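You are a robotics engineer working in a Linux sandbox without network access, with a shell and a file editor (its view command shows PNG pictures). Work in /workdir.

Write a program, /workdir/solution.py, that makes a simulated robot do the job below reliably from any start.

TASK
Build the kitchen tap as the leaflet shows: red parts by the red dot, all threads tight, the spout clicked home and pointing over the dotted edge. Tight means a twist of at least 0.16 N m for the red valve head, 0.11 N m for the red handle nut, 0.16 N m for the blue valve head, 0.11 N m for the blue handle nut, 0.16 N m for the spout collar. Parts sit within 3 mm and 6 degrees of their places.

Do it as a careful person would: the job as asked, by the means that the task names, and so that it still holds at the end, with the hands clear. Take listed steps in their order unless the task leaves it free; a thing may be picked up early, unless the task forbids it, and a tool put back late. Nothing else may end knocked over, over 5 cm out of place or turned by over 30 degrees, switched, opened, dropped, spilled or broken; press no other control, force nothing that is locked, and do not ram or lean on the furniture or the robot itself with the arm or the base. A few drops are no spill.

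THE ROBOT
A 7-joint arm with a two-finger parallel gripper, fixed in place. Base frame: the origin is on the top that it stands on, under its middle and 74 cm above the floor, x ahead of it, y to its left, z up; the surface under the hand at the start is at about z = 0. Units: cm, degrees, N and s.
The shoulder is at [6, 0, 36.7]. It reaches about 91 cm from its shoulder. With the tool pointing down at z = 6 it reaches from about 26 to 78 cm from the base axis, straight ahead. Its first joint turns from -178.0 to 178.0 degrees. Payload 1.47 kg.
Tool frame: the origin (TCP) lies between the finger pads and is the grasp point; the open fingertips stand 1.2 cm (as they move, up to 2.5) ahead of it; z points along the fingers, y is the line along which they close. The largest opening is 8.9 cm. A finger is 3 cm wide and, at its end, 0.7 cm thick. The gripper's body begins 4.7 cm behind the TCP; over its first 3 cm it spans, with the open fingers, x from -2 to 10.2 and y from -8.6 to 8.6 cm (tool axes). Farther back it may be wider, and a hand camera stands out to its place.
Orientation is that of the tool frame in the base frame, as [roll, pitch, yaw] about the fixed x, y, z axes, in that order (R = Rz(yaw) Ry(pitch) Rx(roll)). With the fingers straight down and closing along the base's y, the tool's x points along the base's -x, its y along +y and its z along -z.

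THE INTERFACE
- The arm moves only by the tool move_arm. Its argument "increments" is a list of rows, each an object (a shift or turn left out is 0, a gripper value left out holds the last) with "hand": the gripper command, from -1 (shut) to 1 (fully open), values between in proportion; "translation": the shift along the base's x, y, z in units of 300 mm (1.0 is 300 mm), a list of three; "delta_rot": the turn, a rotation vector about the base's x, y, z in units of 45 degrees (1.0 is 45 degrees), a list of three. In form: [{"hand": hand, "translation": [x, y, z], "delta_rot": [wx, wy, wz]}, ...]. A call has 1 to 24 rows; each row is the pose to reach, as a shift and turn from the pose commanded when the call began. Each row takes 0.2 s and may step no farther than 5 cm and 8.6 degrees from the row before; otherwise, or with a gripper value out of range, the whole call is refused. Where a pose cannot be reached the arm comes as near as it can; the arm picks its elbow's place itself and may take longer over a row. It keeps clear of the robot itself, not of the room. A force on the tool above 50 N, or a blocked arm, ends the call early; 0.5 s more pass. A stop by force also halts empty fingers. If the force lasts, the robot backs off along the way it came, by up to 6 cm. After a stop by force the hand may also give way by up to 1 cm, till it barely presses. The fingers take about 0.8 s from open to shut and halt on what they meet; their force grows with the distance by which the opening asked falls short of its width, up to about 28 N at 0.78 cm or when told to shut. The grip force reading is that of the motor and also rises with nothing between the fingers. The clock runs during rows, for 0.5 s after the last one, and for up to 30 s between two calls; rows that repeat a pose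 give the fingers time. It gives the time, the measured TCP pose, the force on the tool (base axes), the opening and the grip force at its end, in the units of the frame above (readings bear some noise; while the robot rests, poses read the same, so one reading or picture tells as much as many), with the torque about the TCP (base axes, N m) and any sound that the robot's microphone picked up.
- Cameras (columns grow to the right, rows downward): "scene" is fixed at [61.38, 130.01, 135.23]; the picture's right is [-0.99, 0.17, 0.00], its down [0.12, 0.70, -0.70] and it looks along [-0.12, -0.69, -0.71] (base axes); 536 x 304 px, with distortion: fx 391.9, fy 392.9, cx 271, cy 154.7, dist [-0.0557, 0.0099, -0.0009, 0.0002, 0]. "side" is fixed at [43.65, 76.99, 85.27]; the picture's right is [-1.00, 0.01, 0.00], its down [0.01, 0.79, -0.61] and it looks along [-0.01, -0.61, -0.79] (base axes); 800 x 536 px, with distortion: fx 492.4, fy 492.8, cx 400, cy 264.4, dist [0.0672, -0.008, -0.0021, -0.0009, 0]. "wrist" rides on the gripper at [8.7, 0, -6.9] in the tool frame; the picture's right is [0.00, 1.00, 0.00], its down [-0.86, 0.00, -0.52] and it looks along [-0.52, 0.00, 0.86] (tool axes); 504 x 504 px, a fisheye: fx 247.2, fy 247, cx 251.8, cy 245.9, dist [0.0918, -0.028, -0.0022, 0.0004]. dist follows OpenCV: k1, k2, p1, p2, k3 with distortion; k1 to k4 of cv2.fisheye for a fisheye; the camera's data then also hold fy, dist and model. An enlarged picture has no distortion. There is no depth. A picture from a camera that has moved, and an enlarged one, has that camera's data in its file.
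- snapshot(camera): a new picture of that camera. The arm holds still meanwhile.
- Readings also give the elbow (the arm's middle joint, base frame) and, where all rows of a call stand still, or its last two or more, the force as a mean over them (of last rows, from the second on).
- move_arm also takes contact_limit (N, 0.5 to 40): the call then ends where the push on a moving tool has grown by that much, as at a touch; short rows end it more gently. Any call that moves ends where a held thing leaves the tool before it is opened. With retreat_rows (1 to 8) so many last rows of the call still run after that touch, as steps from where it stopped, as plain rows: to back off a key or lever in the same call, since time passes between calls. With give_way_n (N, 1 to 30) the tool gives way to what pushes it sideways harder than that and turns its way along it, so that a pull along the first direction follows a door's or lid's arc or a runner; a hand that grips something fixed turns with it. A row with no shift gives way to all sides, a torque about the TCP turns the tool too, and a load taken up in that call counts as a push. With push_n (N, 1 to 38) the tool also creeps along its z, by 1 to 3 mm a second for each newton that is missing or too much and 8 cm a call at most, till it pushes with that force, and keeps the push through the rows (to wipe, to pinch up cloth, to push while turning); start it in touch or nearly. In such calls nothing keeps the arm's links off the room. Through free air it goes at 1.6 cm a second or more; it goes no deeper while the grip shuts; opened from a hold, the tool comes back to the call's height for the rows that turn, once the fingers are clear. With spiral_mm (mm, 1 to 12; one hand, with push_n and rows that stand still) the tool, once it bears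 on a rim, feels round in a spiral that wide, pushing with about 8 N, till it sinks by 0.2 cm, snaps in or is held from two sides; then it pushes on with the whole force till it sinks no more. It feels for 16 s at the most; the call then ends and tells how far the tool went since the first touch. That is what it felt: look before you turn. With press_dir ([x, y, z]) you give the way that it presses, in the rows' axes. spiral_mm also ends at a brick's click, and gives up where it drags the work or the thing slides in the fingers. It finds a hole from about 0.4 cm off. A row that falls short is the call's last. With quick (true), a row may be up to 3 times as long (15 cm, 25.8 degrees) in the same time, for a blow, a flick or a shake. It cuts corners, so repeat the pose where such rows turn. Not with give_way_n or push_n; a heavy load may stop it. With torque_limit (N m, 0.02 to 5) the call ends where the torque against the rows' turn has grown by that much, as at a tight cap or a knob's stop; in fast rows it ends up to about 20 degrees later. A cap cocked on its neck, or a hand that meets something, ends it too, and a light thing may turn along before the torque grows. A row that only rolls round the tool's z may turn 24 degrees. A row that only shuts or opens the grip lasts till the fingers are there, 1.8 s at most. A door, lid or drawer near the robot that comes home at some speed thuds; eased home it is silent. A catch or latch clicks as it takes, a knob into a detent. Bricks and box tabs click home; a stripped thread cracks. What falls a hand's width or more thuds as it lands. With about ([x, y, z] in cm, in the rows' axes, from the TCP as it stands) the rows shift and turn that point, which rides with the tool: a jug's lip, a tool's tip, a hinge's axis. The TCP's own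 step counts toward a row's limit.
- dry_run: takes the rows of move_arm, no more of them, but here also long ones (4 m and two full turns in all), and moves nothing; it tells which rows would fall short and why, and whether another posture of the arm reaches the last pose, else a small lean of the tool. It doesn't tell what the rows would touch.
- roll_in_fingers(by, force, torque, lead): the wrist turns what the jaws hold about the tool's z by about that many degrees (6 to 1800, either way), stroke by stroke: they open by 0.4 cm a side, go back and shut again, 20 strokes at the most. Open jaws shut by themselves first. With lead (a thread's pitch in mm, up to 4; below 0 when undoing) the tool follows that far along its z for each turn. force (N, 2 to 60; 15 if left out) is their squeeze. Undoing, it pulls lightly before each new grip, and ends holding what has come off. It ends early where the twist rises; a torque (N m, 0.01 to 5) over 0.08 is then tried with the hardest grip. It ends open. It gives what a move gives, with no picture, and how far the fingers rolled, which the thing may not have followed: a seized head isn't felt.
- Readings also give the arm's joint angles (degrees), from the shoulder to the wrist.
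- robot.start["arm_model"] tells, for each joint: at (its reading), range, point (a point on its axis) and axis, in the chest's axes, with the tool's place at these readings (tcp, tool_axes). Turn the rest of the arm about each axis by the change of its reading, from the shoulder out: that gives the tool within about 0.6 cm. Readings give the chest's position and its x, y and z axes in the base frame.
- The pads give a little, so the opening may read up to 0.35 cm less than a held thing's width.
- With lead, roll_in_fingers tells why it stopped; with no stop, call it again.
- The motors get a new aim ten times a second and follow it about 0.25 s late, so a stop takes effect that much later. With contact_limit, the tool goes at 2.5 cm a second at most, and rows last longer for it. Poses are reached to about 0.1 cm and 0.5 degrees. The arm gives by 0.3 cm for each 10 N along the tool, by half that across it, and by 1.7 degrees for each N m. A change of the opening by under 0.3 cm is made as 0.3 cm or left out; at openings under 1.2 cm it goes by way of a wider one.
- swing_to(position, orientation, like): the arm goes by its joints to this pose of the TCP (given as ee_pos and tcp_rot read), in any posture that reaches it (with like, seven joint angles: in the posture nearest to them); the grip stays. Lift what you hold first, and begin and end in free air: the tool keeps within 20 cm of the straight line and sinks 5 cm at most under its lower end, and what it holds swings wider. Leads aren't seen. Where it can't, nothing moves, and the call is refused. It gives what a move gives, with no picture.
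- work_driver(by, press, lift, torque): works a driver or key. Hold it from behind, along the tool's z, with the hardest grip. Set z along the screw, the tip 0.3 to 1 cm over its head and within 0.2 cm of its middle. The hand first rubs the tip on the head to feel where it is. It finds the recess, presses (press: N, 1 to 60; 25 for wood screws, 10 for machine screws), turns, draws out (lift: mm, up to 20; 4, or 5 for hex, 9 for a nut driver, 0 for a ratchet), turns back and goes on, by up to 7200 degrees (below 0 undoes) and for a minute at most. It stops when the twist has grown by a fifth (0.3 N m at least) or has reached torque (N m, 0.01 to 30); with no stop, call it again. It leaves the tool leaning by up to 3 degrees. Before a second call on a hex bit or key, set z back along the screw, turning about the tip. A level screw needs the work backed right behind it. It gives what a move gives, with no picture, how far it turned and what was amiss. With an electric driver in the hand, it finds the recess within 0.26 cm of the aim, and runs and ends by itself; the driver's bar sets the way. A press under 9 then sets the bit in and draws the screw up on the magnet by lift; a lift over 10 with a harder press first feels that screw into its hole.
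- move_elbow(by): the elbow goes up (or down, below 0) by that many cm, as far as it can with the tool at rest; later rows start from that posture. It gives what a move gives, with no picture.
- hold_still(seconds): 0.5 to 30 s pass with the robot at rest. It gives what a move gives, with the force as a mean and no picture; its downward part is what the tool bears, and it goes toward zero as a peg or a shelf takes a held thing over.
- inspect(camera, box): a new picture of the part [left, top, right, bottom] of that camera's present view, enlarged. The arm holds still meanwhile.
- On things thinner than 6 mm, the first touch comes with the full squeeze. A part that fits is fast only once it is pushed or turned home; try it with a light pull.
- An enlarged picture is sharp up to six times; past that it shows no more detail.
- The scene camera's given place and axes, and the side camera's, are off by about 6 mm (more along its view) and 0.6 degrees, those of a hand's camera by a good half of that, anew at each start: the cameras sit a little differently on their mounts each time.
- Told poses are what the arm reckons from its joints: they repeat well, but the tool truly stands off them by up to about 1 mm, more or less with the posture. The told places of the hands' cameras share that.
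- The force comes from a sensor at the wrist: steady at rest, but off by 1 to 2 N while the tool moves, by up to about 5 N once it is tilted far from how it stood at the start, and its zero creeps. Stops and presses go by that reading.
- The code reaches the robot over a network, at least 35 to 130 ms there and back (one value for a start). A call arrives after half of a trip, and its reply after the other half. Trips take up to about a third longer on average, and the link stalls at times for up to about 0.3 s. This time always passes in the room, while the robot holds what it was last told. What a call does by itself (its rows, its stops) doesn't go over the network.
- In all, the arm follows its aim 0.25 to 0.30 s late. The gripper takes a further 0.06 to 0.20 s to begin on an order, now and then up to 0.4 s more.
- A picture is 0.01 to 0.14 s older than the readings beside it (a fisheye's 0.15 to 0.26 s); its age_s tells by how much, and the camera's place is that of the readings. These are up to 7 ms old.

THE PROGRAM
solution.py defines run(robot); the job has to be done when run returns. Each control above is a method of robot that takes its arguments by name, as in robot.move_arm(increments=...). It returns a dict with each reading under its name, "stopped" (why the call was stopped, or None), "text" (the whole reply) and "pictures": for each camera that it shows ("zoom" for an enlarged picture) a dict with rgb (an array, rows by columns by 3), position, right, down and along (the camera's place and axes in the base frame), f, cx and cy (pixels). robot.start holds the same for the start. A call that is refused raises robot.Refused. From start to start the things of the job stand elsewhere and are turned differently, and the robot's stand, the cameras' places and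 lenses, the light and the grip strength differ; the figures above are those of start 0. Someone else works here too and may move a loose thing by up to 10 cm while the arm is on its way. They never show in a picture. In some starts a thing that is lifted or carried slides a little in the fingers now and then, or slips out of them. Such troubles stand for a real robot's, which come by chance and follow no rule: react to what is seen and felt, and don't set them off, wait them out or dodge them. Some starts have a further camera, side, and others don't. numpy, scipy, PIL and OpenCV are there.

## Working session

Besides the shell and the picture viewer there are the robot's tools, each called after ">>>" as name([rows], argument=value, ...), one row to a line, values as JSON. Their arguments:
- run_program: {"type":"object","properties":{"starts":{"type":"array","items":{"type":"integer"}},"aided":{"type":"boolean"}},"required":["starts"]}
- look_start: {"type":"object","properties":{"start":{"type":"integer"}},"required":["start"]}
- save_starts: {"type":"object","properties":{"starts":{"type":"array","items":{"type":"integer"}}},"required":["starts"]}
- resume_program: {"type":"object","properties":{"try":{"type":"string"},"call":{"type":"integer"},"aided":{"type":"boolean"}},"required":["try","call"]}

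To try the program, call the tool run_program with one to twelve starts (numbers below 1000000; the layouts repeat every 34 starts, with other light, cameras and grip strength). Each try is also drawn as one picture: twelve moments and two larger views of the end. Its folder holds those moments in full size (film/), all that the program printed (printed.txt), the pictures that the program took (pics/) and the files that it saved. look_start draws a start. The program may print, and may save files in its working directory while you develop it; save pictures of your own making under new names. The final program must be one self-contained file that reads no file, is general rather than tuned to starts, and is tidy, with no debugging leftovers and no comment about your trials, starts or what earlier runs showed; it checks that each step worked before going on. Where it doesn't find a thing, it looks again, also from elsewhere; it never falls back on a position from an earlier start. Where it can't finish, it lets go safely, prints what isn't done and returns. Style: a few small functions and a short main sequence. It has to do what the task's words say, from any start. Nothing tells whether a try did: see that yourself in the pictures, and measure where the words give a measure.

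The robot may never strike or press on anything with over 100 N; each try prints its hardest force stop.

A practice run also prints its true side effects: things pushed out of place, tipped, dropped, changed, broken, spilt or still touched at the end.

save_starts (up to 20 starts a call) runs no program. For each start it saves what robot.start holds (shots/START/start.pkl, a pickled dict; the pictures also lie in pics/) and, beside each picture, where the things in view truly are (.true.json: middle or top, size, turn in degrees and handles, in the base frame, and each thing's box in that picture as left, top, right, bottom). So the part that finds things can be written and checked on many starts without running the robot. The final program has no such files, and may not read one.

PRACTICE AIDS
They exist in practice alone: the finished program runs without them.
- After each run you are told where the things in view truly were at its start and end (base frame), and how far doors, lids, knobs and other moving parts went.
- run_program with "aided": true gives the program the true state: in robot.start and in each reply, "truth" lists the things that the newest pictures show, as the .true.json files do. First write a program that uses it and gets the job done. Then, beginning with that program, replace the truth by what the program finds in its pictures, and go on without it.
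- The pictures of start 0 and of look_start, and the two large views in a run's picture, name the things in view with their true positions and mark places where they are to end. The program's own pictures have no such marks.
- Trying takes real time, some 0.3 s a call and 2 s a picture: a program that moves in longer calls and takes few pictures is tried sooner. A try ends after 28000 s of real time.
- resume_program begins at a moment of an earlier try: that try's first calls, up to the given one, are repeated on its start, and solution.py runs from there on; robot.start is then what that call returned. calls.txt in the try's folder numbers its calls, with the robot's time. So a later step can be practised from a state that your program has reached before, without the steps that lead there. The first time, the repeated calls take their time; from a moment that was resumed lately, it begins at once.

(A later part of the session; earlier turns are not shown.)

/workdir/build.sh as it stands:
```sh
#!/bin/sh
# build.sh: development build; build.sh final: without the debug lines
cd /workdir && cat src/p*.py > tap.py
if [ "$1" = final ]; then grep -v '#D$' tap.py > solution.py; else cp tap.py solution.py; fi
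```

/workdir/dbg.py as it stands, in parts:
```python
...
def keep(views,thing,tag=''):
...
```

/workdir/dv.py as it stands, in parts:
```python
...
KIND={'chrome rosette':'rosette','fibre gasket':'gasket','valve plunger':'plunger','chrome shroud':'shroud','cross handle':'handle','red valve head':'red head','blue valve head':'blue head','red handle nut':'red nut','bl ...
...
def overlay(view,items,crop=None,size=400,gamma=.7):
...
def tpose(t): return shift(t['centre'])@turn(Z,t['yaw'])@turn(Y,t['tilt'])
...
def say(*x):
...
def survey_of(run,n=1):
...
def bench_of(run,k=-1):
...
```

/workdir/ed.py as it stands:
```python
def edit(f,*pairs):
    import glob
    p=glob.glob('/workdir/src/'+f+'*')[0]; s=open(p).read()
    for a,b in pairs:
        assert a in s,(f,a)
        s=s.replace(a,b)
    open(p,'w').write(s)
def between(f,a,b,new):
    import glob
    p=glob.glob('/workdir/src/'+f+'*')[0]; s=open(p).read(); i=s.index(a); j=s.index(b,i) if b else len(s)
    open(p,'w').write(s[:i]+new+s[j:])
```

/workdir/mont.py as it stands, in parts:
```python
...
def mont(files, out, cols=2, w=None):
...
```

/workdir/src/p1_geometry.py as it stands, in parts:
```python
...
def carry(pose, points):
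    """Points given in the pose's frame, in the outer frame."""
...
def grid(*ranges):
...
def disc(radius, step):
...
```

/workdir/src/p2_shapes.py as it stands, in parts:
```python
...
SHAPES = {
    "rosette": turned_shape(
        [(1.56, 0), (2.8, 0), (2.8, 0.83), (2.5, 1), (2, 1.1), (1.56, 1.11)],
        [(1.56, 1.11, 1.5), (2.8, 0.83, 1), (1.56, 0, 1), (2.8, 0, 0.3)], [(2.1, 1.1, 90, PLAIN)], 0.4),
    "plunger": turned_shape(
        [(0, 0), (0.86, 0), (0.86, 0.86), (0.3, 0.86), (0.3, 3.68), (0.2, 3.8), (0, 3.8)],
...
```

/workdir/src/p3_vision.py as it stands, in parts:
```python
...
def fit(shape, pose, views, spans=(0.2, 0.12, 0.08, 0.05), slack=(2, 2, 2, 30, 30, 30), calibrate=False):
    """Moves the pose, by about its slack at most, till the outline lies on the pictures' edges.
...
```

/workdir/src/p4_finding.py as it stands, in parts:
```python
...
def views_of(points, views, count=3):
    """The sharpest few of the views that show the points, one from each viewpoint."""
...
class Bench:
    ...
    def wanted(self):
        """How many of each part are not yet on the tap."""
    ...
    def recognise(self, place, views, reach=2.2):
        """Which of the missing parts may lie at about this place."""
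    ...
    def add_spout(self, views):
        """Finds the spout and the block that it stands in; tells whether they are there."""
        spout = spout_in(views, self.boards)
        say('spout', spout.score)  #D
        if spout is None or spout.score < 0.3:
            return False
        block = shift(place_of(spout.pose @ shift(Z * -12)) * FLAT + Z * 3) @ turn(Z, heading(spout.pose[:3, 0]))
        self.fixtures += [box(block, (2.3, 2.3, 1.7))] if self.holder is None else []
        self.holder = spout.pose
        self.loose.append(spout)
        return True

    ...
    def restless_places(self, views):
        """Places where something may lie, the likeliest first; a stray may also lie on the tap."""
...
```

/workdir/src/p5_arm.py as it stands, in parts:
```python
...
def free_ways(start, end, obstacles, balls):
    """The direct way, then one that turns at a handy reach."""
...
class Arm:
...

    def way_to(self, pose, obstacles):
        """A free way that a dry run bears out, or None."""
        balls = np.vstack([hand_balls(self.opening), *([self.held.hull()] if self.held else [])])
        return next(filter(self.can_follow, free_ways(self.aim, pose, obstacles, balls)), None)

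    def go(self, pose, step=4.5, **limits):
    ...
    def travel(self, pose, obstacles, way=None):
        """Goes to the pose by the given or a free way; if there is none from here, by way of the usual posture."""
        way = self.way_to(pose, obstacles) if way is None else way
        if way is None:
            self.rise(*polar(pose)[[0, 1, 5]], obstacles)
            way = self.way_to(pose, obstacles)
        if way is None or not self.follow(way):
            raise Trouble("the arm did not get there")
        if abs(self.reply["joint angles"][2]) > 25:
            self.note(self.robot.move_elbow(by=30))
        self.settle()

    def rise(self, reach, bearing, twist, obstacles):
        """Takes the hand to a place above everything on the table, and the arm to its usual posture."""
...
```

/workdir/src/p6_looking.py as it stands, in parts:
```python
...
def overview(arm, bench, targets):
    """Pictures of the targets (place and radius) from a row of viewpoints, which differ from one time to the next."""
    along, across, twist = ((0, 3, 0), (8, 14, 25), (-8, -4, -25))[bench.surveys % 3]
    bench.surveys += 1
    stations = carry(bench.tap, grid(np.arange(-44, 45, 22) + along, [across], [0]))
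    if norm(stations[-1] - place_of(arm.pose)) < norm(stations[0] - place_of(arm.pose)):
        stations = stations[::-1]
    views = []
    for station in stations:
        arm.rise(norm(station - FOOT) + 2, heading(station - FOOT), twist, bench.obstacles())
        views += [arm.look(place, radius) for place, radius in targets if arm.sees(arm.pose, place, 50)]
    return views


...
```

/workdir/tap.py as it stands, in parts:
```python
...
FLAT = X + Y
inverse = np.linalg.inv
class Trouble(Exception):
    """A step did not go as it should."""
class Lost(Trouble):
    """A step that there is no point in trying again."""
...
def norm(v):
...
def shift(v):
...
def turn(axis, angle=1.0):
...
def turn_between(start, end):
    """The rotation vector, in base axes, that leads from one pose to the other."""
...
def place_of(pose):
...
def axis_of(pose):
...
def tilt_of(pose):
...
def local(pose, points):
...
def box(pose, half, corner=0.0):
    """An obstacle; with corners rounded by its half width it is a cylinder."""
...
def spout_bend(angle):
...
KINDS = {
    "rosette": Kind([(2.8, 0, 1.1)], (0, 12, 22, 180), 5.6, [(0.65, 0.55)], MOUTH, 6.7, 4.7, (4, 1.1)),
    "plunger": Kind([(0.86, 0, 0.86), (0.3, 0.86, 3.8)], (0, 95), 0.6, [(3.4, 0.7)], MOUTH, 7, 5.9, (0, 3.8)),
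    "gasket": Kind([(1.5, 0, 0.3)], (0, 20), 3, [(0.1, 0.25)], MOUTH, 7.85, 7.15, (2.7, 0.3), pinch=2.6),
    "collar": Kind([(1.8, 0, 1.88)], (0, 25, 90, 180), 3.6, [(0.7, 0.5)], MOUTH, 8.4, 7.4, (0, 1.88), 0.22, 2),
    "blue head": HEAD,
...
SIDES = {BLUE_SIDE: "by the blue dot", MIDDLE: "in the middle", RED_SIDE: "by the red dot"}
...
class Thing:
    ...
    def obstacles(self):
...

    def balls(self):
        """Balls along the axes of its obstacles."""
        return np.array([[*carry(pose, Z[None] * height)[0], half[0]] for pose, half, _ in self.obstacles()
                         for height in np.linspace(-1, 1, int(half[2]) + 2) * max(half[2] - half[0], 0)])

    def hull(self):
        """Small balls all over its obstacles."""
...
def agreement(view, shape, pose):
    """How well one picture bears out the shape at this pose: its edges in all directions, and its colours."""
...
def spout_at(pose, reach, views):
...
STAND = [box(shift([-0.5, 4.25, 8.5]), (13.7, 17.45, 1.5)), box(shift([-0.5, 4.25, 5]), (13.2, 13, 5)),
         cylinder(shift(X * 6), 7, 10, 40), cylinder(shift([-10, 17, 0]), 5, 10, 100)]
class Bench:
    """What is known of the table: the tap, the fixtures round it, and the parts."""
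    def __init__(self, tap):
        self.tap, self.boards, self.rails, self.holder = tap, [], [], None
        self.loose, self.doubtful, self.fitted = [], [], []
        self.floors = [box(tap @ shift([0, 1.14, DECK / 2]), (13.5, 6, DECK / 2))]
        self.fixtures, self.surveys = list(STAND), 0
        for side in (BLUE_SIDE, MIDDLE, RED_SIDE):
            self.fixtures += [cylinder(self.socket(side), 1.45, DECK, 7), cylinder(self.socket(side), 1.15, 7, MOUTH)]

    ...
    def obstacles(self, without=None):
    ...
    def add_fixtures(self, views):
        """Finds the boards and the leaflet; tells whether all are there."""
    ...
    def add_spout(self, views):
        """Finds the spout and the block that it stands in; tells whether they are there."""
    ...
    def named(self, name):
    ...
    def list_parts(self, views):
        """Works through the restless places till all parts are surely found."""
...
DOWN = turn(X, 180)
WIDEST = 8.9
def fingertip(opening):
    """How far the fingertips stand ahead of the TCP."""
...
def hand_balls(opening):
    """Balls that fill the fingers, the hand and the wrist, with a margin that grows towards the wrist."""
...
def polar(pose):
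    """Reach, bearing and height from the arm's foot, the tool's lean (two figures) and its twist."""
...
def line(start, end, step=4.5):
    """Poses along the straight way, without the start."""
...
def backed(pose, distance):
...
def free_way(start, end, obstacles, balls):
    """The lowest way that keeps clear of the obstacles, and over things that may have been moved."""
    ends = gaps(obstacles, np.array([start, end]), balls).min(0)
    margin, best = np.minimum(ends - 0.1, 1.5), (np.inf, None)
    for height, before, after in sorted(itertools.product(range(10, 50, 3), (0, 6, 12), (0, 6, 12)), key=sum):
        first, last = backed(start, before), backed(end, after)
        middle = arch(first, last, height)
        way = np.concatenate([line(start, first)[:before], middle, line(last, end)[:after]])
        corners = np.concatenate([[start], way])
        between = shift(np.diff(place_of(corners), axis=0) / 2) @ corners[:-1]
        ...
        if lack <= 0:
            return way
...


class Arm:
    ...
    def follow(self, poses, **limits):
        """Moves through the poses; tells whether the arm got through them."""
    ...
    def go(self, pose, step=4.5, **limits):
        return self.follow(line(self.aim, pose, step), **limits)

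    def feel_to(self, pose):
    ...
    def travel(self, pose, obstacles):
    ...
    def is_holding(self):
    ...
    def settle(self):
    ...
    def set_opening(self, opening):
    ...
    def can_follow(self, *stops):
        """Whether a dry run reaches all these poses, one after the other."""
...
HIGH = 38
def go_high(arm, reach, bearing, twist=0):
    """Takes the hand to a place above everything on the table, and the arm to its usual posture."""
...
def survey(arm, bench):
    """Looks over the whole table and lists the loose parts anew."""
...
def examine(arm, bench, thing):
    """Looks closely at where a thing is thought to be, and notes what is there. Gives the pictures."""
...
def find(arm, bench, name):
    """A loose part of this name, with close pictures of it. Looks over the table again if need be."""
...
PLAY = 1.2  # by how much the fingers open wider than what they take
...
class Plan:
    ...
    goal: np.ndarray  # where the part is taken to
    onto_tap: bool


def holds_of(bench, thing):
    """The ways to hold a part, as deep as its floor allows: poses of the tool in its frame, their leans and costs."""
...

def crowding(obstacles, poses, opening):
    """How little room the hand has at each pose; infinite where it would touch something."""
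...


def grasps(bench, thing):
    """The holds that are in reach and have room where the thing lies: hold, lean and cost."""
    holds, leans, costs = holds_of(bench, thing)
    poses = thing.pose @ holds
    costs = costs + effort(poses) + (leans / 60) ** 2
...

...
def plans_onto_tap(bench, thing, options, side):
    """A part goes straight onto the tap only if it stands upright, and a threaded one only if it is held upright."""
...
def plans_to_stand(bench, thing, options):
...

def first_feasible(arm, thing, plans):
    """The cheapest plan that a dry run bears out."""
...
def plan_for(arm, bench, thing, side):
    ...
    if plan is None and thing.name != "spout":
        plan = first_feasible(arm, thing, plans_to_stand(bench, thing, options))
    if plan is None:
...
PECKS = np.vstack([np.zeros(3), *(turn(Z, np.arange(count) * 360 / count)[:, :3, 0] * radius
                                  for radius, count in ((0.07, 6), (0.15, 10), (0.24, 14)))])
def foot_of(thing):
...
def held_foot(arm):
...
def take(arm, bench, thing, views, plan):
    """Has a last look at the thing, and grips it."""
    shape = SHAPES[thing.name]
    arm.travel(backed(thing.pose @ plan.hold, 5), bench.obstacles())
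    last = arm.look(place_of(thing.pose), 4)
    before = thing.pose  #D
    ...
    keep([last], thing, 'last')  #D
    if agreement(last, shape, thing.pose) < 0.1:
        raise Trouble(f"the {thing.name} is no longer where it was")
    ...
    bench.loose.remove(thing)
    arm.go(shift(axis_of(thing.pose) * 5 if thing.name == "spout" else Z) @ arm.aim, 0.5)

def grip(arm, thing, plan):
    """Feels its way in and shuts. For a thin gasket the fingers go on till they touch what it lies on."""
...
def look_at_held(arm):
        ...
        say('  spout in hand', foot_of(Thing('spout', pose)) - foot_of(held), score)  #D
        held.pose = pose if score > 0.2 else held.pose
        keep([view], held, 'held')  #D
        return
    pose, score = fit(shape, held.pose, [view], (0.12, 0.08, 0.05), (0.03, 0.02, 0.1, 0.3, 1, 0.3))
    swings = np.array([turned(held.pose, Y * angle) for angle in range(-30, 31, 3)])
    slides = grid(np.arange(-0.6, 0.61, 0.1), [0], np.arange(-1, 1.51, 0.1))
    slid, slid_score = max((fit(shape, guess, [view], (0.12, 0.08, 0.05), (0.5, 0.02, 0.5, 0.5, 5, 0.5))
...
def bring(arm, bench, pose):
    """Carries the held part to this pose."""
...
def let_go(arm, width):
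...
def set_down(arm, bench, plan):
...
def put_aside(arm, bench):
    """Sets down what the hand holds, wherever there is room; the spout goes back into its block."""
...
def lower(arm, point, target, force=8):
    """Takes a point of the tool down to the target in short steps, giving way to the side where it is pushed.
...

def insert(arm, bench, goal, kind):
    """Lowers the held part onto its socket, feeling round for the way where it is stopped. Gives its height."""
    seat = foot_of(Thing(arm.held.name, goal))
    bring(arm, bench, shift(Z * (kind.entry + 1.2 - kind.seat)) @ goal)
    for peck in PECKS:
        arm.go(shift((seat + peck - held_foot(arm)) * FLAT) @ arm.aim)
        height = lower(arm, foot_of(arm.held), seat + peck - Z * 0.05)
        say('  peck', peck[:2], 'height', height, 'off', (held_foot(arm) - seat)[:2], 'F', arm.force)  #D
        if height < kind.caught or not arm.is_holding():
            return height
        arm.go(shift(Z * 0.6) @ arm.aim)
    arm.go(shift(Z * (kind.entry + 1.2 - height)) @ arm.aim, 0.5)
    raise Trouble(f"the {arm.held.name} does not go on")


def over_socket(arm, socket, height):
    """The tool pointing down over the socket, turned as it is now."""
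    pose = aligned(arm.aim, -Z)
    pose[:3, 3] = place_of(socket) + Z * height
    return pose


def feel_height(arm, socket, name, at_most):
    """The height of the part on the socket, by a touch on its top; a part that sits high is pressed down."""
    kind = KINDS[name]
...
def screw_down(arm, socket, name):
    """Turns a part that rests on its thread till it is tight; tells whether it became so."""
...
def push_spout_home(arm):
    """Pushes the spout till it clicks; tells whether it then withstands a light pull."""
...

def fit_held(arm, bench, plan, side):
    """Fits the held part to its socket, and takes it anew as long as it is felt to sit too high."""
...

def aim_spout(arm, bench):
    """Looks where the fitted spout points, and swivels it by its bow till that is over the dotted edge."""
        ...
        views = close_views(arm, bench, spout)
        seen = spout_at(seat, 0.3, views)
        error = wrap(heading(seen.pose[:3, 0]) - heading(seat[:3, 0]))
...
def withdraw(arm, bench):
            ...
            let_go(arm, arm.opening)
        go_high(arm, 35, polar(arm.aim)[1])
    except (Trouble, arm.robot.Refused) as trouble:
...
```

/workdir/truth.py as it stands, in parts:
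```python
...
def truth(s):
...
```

```bash
cd /workdir; cat > e3.py <<'EOF'
from ed import *
edit('p4',('''        self.fixtures += [box(block, (2.3, 2.3, 1.7))] if self.holder is None else []
        self.holder = spout.pose
''','''        self.fixtures = [fixture for fixture in self.fixtures if fixture is not self.block]
        self.holder, self.block = spout.pose, box(block, (2.3, 2.3, 1.7))
        self.fixtures.append(self.block)
'''),('self.tap, self.boards, self.rails, self.holder = tap, [], [], None','self.tap, self.boards, self.rails = tap, [], []\n        self.holder, self.block = None, None  # how the spout stands in its block, and the block'))
edit('p5',('''        return self.follow(line(self.aim, pose, step), **limits)
''','''        """Moves straight; a stop for a part that comes away from open fingers is no reason to stay."""
        arrived = self.follow(line(self.aim, pose, step), **limits)
        if not self.held and "left the tool" in (self.reply["stopped"] or ""):
            return self.follow(line(self.aim, pose, step), **limits)
        return arrived
'''),('''        if way is None or not self.follow(way):
            raise Trouble("the arm did not get there")
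''','''        if way is None or not self.follow(way):
            self.settle()
            raise Trouble("the arm did not get there")
'''),
('''        balls = np.vstack([hand_balls(self.opening), *([self.held.hull()] if self.held else [])])
        return next(filter(self.can_follow, free_ways(self.aim, pose, obstacles, balls)), None)
''','''        return next(filter(self.can_follow, free_ways(self.aim, pose, obstacles, self.balls())), None)
'''),
('''        balls = np.vstack([hand_balls(self.opening), *([self.held.hull()] if self.held else [])])
        for _''','''        balls = self.balls()
        for _'''),
('''    def way_to(self''','''    def balls(self):
        return np.vstack([hand_balls(self.opening), *([self.held.hull()] if self.held else [])])

    def way_to(self'''),
('''    for height, before, after in sorted(itertools.product(range(10, 50, 3), (0, 6, 12), (0, 6, 12)), key=sum):''',
'''    heights = range(HIGH if end[2, 3] > HIGH - 0.1 else 10, 50, 3)
    for height, before, after in sorted(itertools.product(heights, (0, 6, 12), (0, 6, 12)), key=sum):'''))
edit('p7',('''    onto_tap: bool

''','''    onto_tap: bool
    way: np.ndarray = None  # the hand's way to the part

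'''),
('''def crowding(''','''def holds_by_bow():
    """The upright spout is held nearly over its weight, with the camera looking down along its stem."""
    leans = np.arange(0, 43, 7)
    holds = shift(place_of(spout_bend(60))) @ turn(Z, 180) @ turn(Y, leans) @ DOWN
    return backed(holds, fingertip(KINDS["spout"].width) - 1.5), leans, ((leans - 35) / 12) ** 2


def crowding('''),
('''    holds, leans, costs = holds_of(bench, thing)
''','''    holds, leans, costs = holds_by_bow() if thing.name == "spout" else holds_of(bench, thing)
'''))
between('p7','def first_feasible(',None,'''def lifted(thing, pose):
    """The tool's pose once the thing has come free of where it was."""
    return shift(axis_of(thing.pose) * 5 if thing.name == "spout" else Z) @ pose


def above(kind):
    """From how high over its seat a part is lowered."""
    return shift(Z * (kind.entry + 1.2 - kind.seat))


def rehearse(arm, bench, thing, plan):
    """Makes a dry run of the way to the part and the way on to its goal; tells how many of the two can be gone."""
    pick, put, there = thing.pose @ plan.hold, plan.goal @ plan.hold, []
    if not arm.held:
        approach = line(backed(pick, 5), pick)
        ways = free_ways(arm.aim, backed(pick, 5), bench.obstacles(), arm.balls())
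        plan.way = next((way for way in ways if arm.can_follow([*way, *approach])), None)
        if plan.way is None:
            return 0
        there = [*plan.way, *approach]
    start, end = lifted(thing, pick), (above(thing.kind) if plan.onto_tap else shift(Z * 1.5)) @ put
    balls = np.vstack([hand_balls(thing.kind.width), Thing(thing.name, inverse(plan.hold)).hull()])
    return 1 + any(arm.can_follow([*there, start, *way, put]) for way in free_ways(start, end, bench.obstacles(thing), balls))


def first_feasible(arm, bench, thing, plans):
    """The cheapest plan that a dry run bears out."""
    failed = []
    for _, plan in sorted(plans, key=lambda option: option[0]):
        stops = np.array([thing.pose @ plan.hold, plan.goal @ plan.hold])
        if len(failed) < 20 and all(norm(turn_between(stops[:len(other)], other)).max() > 10 for other in failed):
            legs = rehearse(arm, bench, thing, plan)
            if legs == 2:
                return plan
            failed.append(stops[:legs + 1])
    return None


def plan_for(arm, bench, thing, side=None):
    """How to take a part onto the tap, or else to where it can be taken anew; None if there is no room for that."""
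    arm.set_opening(thing.kind.width + PLAY)
    options = grasps(bench, thing)
    for attempt in range(2 if options else 0):
        if attempt:
            arm.rise(*polar(thing.pose)[:2], 0, bench.obstacles())
        plan = first_feasible(arm, bench, thing, plans_onto_tap(bench, thing, options, side)) if side in SIDES else None
        if plan is None and thing.name != "spout":
            plan = first_feasible(arm, bench, thing, plans_to_stand(bench, thing, options))
        if plan:
            return plan
    return None
''')
edit('p8',('''    arm.travel(backed(thing.pose @ plan.hold, 5), bench.obstacles())
    last''','''    arm.travel(backed(thing.pose @ plan.hold, 5), bench.obstacles(), plan.way)
    last'''),
('''    if agreement(last, shape, thing.pose) < 0.1:''','''    if thing.name != "spout" and agreement(last, shape, thing.pose) < 0.1:'''),
('''    arm.go(shift(axis_of(thing.pose) * 5 if thing.name == "spout" else Z) @ arm.aim, 0.5)''','''    arm.go(lifted(thing, arm.aim), 0.5)'''),
('''        held.pose = pose if score > 0.2 else held.pose
        keep([view], held, 'held')  #D
        return
''','''        held.pose = pose if score > 0.2 else held.pose
        keep([view], held, 'held')  #D
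        if score <= 0.2:
            raise Trouble("the spout's foot is not to be seen")
        return
'''),
('first_feasible(arm, thing, plans_to_stand','first_feasible(arm, bench, thing, plans_to_stand'))
between('p8','def insert(','def over_socket(','''def insert(arm, bench, goal, kind):
    """Lowers the held part onto its socket, feeling round for the way where it is stopped. Gives its height.

    A gasket has too little play to be fitted once it has slid, and it swings where it is stopped.
    """
    name, gripped = arm.held.name, arm.held.pose
    seat = foot_of(Thing(name, goal))
    bring(arm, bench, above(kind) @ goal)
    if name == "gasket" and norm(place_of(arm.held.pose - gripped)) > 0.2:
        raise Trouble("the gasket has slid in the fingers")
    for peck in PECKS[:7] if name == "gasket" else PECKS:
        arm.go(shift((seat + peck - held_foot(arm)) * FLAT) @ arm.aim)
        height = lower(arm, foot_of(arm.held), seat + peck - Z * 0.05)
        say('  peck', peck[:2], 'height', height, 'off', (held_foot(arm) - seat)[:2], 'F', arm.force)  #D
        if height < kind.caught or not arm.is_holding():
            return height
        arm.go(shift(Z * 0.6) @ arm.aim)
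        if name in ("gasket", "spout") and height > kind.entry - 0.7:
            bring(arm, bench, above(kind) @ goal)
    arm.go(shift(Z * (kind.entry + 1.2 - held_foot(arm)[2])) @ arm.aim, 0.5)
    raise Trouble(f"the {name} does not go on")


''')
between('p8','def fit_held(','def aim_spout(','''def fit_spout(arm, bench, plan):
    for _ in range(3):
        insert(arm, bench, plan.goal, KINDS["spout"])
        if not arm.is_holding():
            break
        if push_spout_home(arm):
            return let_go(arm, KINDS["spout"].width)
        print("The spout is not home yet")
        arm.go(shift(Z * (KINDS["spout"].entry + 1.2 - held_foot(arm)[2])) @ arm.aim, 0.5)
    raise Trouble("the spout does not go home")


def put_on(arm, bench, plan, socket):
    """Puts the held part on its socket and lets go. Gives how high it may sit, and whether it is tight if need be."""
    name, kind = arm.held.name, arm.held.kind
    try:
        height = insert(arm, bench, plan.goal, kind)
    except Trouble:
        if arm.is_holding() or norm(place_of(arm.pose - socket)[:2]) > 4:
            raise
        print(f"The {name} has slipped out over its socket")
        height = kind.entry
    if kind.twist and arm.is_holding():
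        return height, screw_down(arm, socket, name)
    let_go(arm, kind.width)
    return height, not kind.twist


def fit_held(arm, bench, plan, side):
    """Fits the held part to its socket, and takes it anew as long as it is felt to sit too high."""
    name, kind, socket = arm.held.name, arm.held.kind, bench.socket(side)
    for _ in range(3):
        height, firm = put_on(arm, bench, plan, socket)
        height = feel_height(arm, socket, name, height)
        if kind.seat - 0.22 < height < kind.seat + 0.3 and firm:
            return
        bench.strays.add(name)
        if height <= kind.seat - 0.22:
            survey(arm, bench)
            raise Trouble(f"the {name} has come off the tap")
        thing = Thing(name, shift(Z * (height - kind.seat)) @ plan.goal)
        bench.loose.append(thing)
        if name == "gasket":
            raise Trouble("the gasket sits askew")
        print(f"The {name} is not home yet")
        arm.set_opening(kind.width + PLAY)
        arm.go(backed(thing.pose @ plan.hold, 6.5))
        grip(arm, thing, plan)
        bench.loose.remove(thing)
        arm.go(shift(Z * max(kind.entry + 1.2 - height, 0)) @ arm.aim, 0.5, contact_limit=10)
    raise Trouble(f"the {name} does not go home")


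def free_hand(arm, bench):
    """Empties the hand and takes it clear, after a step that failed."""
    if arm.held and arm.is_holding():
        return put_aside(arm, bench)
    slipped, arm.held = arm.held, None
    arm.set_opening(min(arm.opening + PLAY, WIDEST))
    if arm.pose[2, 3] < 20:
        arm.go(backed(arm.aim, 5), 1.5)
    if slipped:
        print(f"The {slipped.name} has slipped out")
        bench.strays.add(slipped.name)
        survey(arm, bench)


def make_room(arm, bench, thing):
    """Has a close look at the nearest other part, and moves it away if that did not help before."""
    apart = {other: norm(place_of(other.pose - thing.pose)) for other in bench.loose if other.name != "spout"}
    near = [other for other in apart if other is not thing and apart[other] < 9]
    if not near:
        raise Trouble(f"the hand does not get at the {thing.name}")
    other = min(near, key=lambda other: apart[other] + other.failures)
    views = examine(arm, bench, other)
    plan = plan_for(arm, bench, other) if other in bench.loose and thing.failures > 1 else None
    if plan:
        take(arm, bench, other, views, plan)
        set_down(arm, bench, plan)


def fit_part(arm, bench, name, side):
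    """Finds a part, stands it up if need be, and fits it."""
    troubled = False
    for _ in range(16):
        try:
            if troubled:
                free_hand(arm, bench)
            troubled = False
            thing, views = find(arm, bench, name)
            plan = plan_for(arm, bench, thing, side)
            if plan is None:
                say('TROUBLE', 'no room')  #D
                make_room(arm, bench, thing)
                continue
            import dev  #D
            if plan.onto_tap and dev.dry(len(bench.fitted)): return bench.fitted.append(Thing(name, shift(-Z * 50)))  #D
            take(arm, bench, thing, views, plan)
            if not plan.onto_tap:
                set_down(arm, bench, plan)
                continue
            if name == "spout":
                fit_spout(arm, bench, plan)
            else:
                fit_held(arm, bench, plan, side)
            return bench.fitted.append(Thing(name, bench.seat(name, side)))
        except Lost:
            raise
        except (Trouble, arm.robot.Refused) as trouble:
            print("Trying again:", trouble)
            say('TROUBLE', trouble, arm.reply['joint angles'])  #D
            troubled = True
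    raise Lost(f"the {name} could not be fitted")


''')
edit('p8',('seen = spout_at(seat, 0.3, views)','seen = spout_at(place_of(seat), 0.3, views)'),
('go_high(arm, 35, polar(arm.aim)[1])','arm.rise(HANDY, polar(arm.aim)[1], 0, bench.obstacles() if bench else STAND)'))
EOF
./py e3.py; ./build.sh; cat > s30.py <<'EOF'
# regression of the survey on the pictures of run 018
from dv import *
import tap
tot=0
for s in map(int,sys.argv[2:]):
    T,V=survey_of(f'{sys.argv[1]}_start{s}',1); b=Bench(T); t0=time.time()
    ok=b.add_fixtures(V),b.add_spout(V)
    b.list_parts(V)
    tr=truth(s%34); tr=[(KIND[t['name']],np.array(t['centre'])) for t in (tr if isinstance(tr,list) else tr['things']) if t['name'] in KIND]
    miss=[n for n,c in tr if not any(t.name==n and norm(place_of(t.pose)-c)<1.5 for t in b.loose)]
    ph=[(t.name,round(t.score,2)) for t in b.loose if t.name not in('spout','collar') and not any(t.name==n and norm(place_of(t.pose)-c)<1.5 for n,c in tr)]
    sp=b.named('spout')
    print(s,ok,len(b.loose),'miss',miss,'phantom',ph,'spout',[(local(T,place_of(t.pose)).round(2),round(t.score,2),round(float(tilt_of(t.pose)),1)) for t in sp],round(time.time()-t0),flush=True)
EOF
cat truth.py; ./py s30.py 018 34 36 38 39 41 & ./py s30.py 018 45 46 47 59 61; wait
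```

```text
import json,pickle,numpy as np
def truth(s):
    T={}
    for c in ('scene','wrist','side'):
        try: d=json.load(open(f'/workdir/shots/{s%34}/pics/000_{c}.true.json'))
        except Exception as e: continue
        for t in d['things']: T[(t['name'],tuple(t['centre']))]=t
    return list(T.values())
34 (True, True) 18 miss [] phantom [] spout [(array([-38.28,  -1.38,  14.8 ]), 0.52, 1.8)] 31
45 (True, True) 18 miss [] phantom [] spout [(array([-38.38,  -0.95,  14.55]), 0.39, 1.7)] 50
36 (True, True) 18 miss [] phantom [] spout [(array([-38.47,  -1.15,  14.69]), 0.66, 2.7)] 34
46 (True, True) 18 miss [] phantom [] spout [(array([-38.3 ,  -1.22,  14.84]), 0.53, 2.2)] 32
47 (True, True) 18 miss [] phantom [] spout [(array([-38.3 ,  -1.19,  14.7 ]), 0.53, 1.3)] 26
38 (True, True) 18 miss [] phantom [] spout [(array([-38.64,  -1.  ,  14.72]), 0.46, 3.3)] 49
39 (True, True) 18 miss [] phantom [] spout [(array([-38.36,  -1.2 ,  14.56]), 0.5, 2.2)] 25
59 (True, True) 18 miss ['shroud'] phantom [('shroud', 0.32)] spout [(array([-38.17,  -1.5 ,  14.77]), 0.45, 2.8)] 42
41 (True, True) 18 miss [] phantom [] spout [(array([-38.41,  -1.04,  14.81]), 0.59, 2.3)] 25
61 (True, True) 18 miss ['shroud'] phantom [('shroud', 0.24)] spout [(array([-38.52,  -0.85,  14.74]), 0.37, 2.1)] 21
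```

```bash
cd /workdir; cat > v3.py <<'EOF'
from dv import *
ims=[]
for s in (59,61):
    T,V=survey_of(f'018_start{s}',1); b=Bench(T); b.add_fixtures(V); b.add_spout(V)
    pl=b.restless_places(V)
    for t in truth(s):
        if t['name']=='chrome shroud':
            c=np.array(t['centre']); near=views_of(c*FLAT+Z*1.5+disc(2.5,2.5),V)
            d=norm((pl-c)[:,:2]); k=np.argmax(d<2)
            r=b.recognise(pl[k],near); r2=b.recognise(c*FLAT+Z*1.5,near)
            print(s,c,local(T,c),t['tilt'],'rank',k,len(near),[(x.name,round(x.score,2),int(tilt_of(x.pose)),norm(place_of(x.pose)-c).round(1)) for x in r],[(x.name,round(x.score,2),int(tilt_of(x.pose)),norm(place_of(x.pose)-c).round(1)) for x in r2], fit(SHAPES['shroud'],tpose(t),near)[1])
            best=max(r2,key=evidence) if r2 else None
            for v in near: ims.append(overlay(v,[(best.name,best.pose)] if best else [],crop=(c,6),size=300))
mont(ims,'t.png',6)
EOF
./py v3.py
```

```text
59 [ 37.9 -22.6   2.8] [-14.06 -10.64   2.8 ] 0 rank 444 3 [('shroud', 0.32, 1, 0.1), ('shroud', 0.27, 12, 0.4), ('rosette', 0.19, 19, 1.5), ('collar', 0.17, 37, 1.2)] [('shroud', 0.35, 1, 0.3), ('shroud', 0.28, 11, 0.5), ('rosette', 0.2, 18, 1.5), ('collar', 0.17, 21, 0.8)] 0.32961483739677827
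59 [ -0.7 -31.    2.8] [-47.44  10.49   2.8 ] 0 rank 285 2 [('shroud', 0.26, 4, 0.2), ('shroud', 0.19, 21, 1.3), ('collar', 0.11, 16, 1.9)] [('shroud', 0.26, 6, 0.3), ('shroud', 0.19, 21, 1.3), ('collar', 0.15, 35, 1.1)] 0.28244158123742147
61 [ 17.2 -28.6   2. ] [-48.11   0.17   2.  ] 92 rank 628 2 [('shroud', 0.39, 93, 0.2), ('shroud', 0.23, 93, 0.3), ('rosette', 0.13, 17, 1.5), ('rosette', 0.11, 20, 0.7)] [('shroud', 0.23, 93, 0.3), ('shroud', 0.22, 93, 0.3), ('rosette', 0.13, 18, 1.5), ('rosette', 0.11, 9, 1.4)] 0.08517955670300512
61 [ 42.4 -14.9   2.8] [-20.67  -8.18   2.8 ] 0 rank 311 3 [('shroud', 0.37, 2, 0.1), ('shroud', 0.35, 14, 0.6), ('collar', 0.24, 18, 0.6)] [('shroud', 0.37, 2, 0.1), ('shroud', 0.35, 15, 0.7), ('rosette', 0.28, 171, 1.7)] 0.36922296163930457
```

View /workdir/t.png

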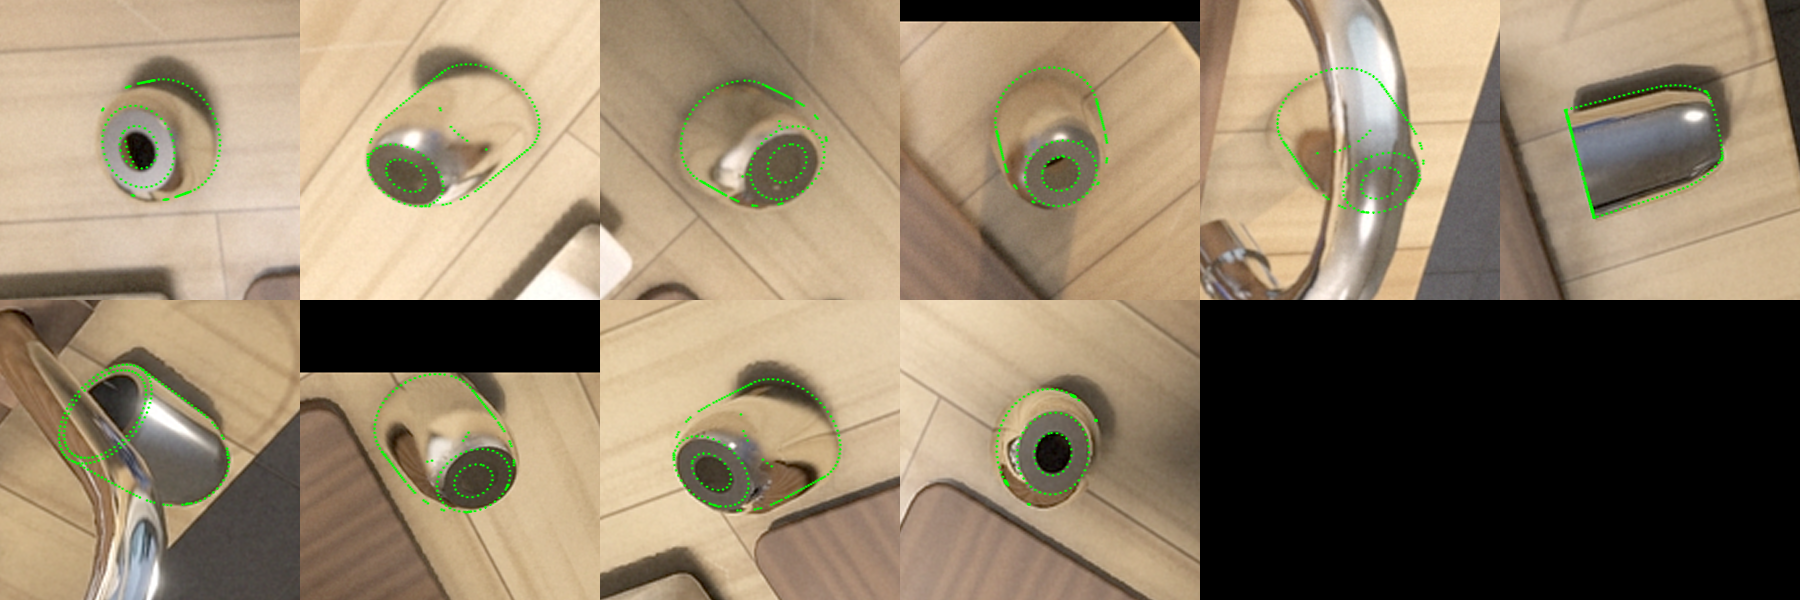

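```bash
cd /workdir; cat > e4.py <<'EOF'
from ed import *
edit('p6',('''    stations = carry(bench.tap, grid(np.arange(-44, 45, 22) + along, [across], [0]))
''','''    zigzag = np.array([(-52, 8, 0), (-38, -3, 0), (-20, 3, 0), (0, 0, 0), (20, 3, 0), (38, -3, 0), (52, 8, 0)])
    stations = carry(bench.tap, zigzag + [along, across, 0])
'''))
EOF
./py e4.py; ./build.sh; ls runs/018_start{36,39,41,46,61}/survey*; cat > s31.py <<'EOF'
from dv import *
run,n,name=sys.argv[1],int(sys.argv[2]),sys.argv[3].replace('_',' '); k=int(sys.argv[4])
T,V=survey_of(run,n); b=bench_of(run,k); b.strays={name}; t0=time.time()
print(run,len(b.fitted),b.wanted()[name])
b.list_parts(V)
print([(t.name,local(T,place_of(t.pose)).round(1).tolist(),int(tilt_of(t.pose)),round(t.score,2)) for t in b.loose if t.name==name],len(b.loose),b.wanted().total(),time.time()-t0)
print('doubt',[(t.name,local(T,place_of(t.pose)).round(1).tolist(),int(tilt_of(t.pose)),round(t.score,2)) for t in b.doubtful if t.name==name][:5])
ims=[]
for t in (b.named(name)+[t for t in b.doubtful if t.name==name])[:4]:
    for v in views_of(place_of(t.pose)+disc(2.5,2.5),V): ims.append(overlay(v,[(t.name,t.pose)],crop=(place_of(t.pose),6),size=300))
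mont(ims,sys.argv[5],6)
EOF
grep -n "^==\|TROUBLE" runs/018_start41/log.txt | head; grep -n "^==\|TROUBLE" runs/018_start36/log.txt | tail -5
./py s31.py 018_start41 2 rosette -1 t.png & ./py s31.py 018_start36 2 gasket -1 t2.png; wait; ./py mont.py t.png 1 0 t.png t2.png
```

```text
runs/018_start36/survey1.pkl
runs/018_start36/survey2.pkl
runs/018_start36/survey3.pkl
runs/018_start36/survey4.pkl
runs/018_start39/survey1.pkl
runs/018_start39/survey2.pkl
runs/018_start39/survey3.pkl
runs/018_start39/survey4.pkl
runs/018_start39/survey5.pkl
runs/018_start41/survey1.pkl
runs/018_start41/survey2.pkl
runs/018_start41/survey3.pkl
runs/018_start41/survey4.pkl
runs/018_start41/survey5.pkl
runs/018_start46/survey1.pkl
runs/018_start46/survey2.pkl
runs/018_start46/survey3.pkl
runs/018_start61/survey1.pkl
runs/018_start61/survey2.pkl
10:== rosette -1 clock 62.4 real 258
25:== rosette 0 clock 150.6 real 373
37:== rosette 1 clock 213.5 real 472
45:TROUBLE the arm did not get there [-10.5, 11.7, 11.9, 142.0, -6.0, 26.4, 6.2]
73:== plunger 1 clock 398.2 real 753
90:== gasket -1 clock 460.2 real 840
101:== gasket 0 clock 514.0 real 913
115:== gasket 1 clock 569.8 real 1005
142:TROUBLE the fingers did not close on the gasket [34.8, 10.0, 6.6, 152.3, -4.1, 18.0, 0.6]
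018_start36 7 1
[('gasket', [8.2, -0.3, 7.1], 69, 0.27)] 11 11 59.661439657211304
doubt [('gasket', [8.2, -0.3, 7.1], 69, 0.27), ('gasket', [-2.5, -1.1, 1.2], 45, 0.22), ('gasket', [51.9, 5.2, 1.1], 78, 0.27), ('gasket', [-16.4, -3.3, 1.4], 56, 0.2), ('gasket', [-17.6, 16.2, 3.1], 57, 0.2)]
018_start41 2 1
[('rosette', [9.3, 2.5, 7.2], 53, 0.53)] 16 16 95.55308318138123
doubt [('rosette', [-8.8, 0.0, 6.3], 24, 0.28), ('rosette', [-8.8, 0.0, 6.4], 24, 0.27), ('rosette', [-10.3, 0.8, 0.7], 11, 0.23), ('rosette', [0.6, 0.2, 6.1], 21, 0.2), ('rosette', [-7.8, 0.6, 7.8], 52, 0.19)]
```

View /workdir/t.png

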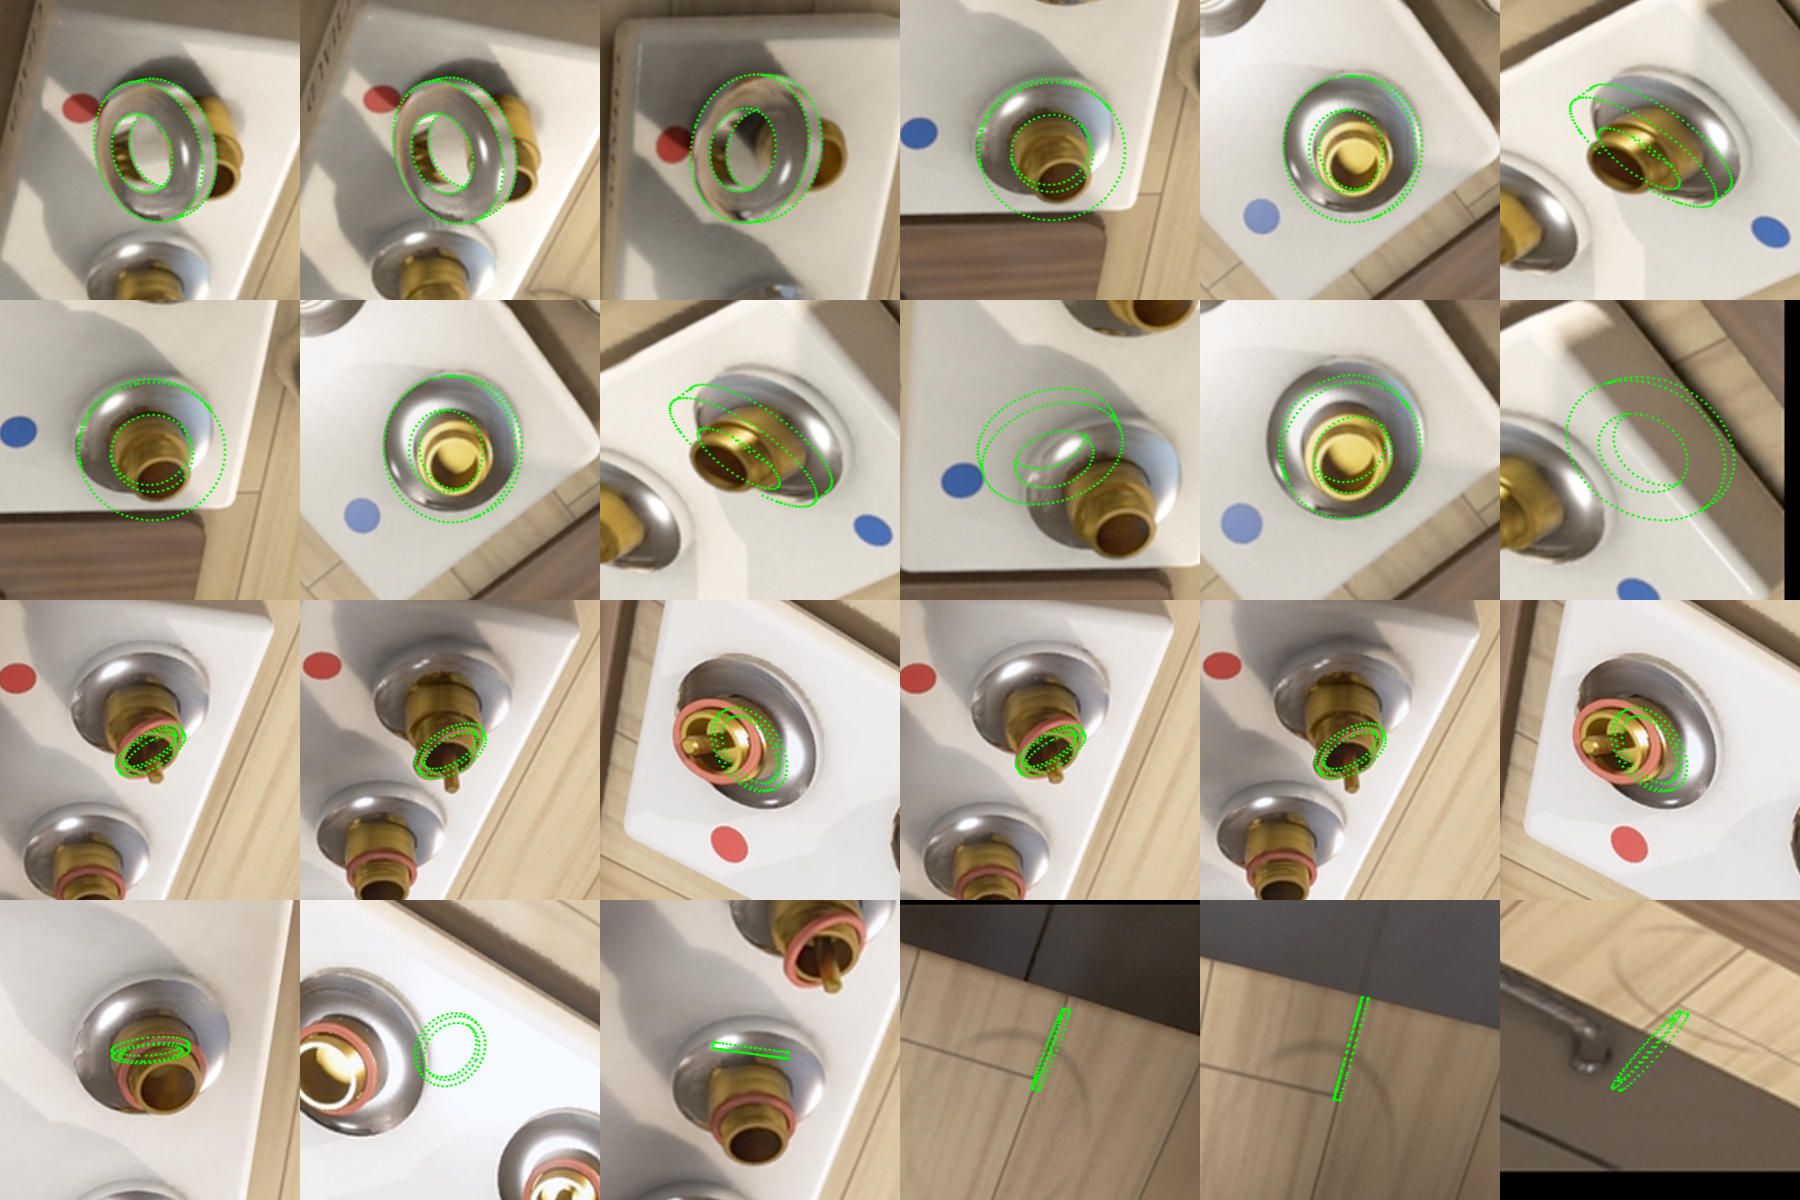

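```bash
cd /workdir; cat > s32.py <<'EOF'
import re,glob,collections,numpy as np,sys
D=collections.defaultdict(list); R=collections.defaultdict(list)
for f in glob.glob(f'runs/{sys.argv[1]}_*/log.txt'):
    for l in open(f):
        if l.startswith('  examined'):
            L=eval(l[l.index('[(') :]) if '[(' in l else []
            if not L: D['none'].append(0); continue
            n=l.split('[')[0][11:].strip()
            b=max(L,key=lambda x:x[1]); D[b[0]+(' lying' if b[2]>60 else '')+('' if b[0]==n else ' (was '+n+')')].append(b[1])
for k,v in sorted(D.items()): print(k,len(v),np.sort(v)[:6],np.median(v))
EOF
./py s32.py 018
```

```text
blue head 6 [0.33 0.39 0.41 0.47 0.48 0.49] 0.43999999999999995
blue head lying 4 [0.34 0.39 0.43 0.44] 0.41000000000000003
blue nut 17 [0.34 0.35 0.35 0.35 0.36 0.36] 0.37
blue nut (was rosette) 1 [0.17] 0.17
collar 8 [0.31 0.35 0.53 0.56 0.57 0.59] 0.565
collar (was rosette) 1 [0.12] 0.12
gasket 46 [0.36 0.38 0.39 0.39 0.4  0.4 ] 0.51
gasket (was rosette) 1 [0.61] 0.61
handle 10 [0.38 0.46 0.51 0.52 0.53 0.53] 0.53
none 9 [0 0 0 0 0 0] 0.0
plunger 20 [0.39 0.41 0.43 0.43 0.45 0.49] 0.53
plunger (was rosette) 1 [0.49] 0.49
red head 5 [0.35 0.45 0.53 0.55 0.56] 0.53
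red head lying 8 [0.41 0.42 0.45 0.45 0.45 0.47] 0.45
red head lying (was rosette) 1 [0.48] 0.48
red nut 4 [0.37 0.47 0.51 0.57] 0.49
red nut lying 2 [0.42 0.52] 0.47
rosette 36 [0.45 0.46 0.46 0.46 0.46 0.47] 0.59
rosette lying 1 [0.39] 0.39
shroud 11 [0.35 0.37 0.5  0.58 0.58 0.59] 0.59
shroud (was rosette) 1 [0.13] 0.13
spout 7 [0.12 0.23 0.27 0.33 0.38 0.39] 0.33
```

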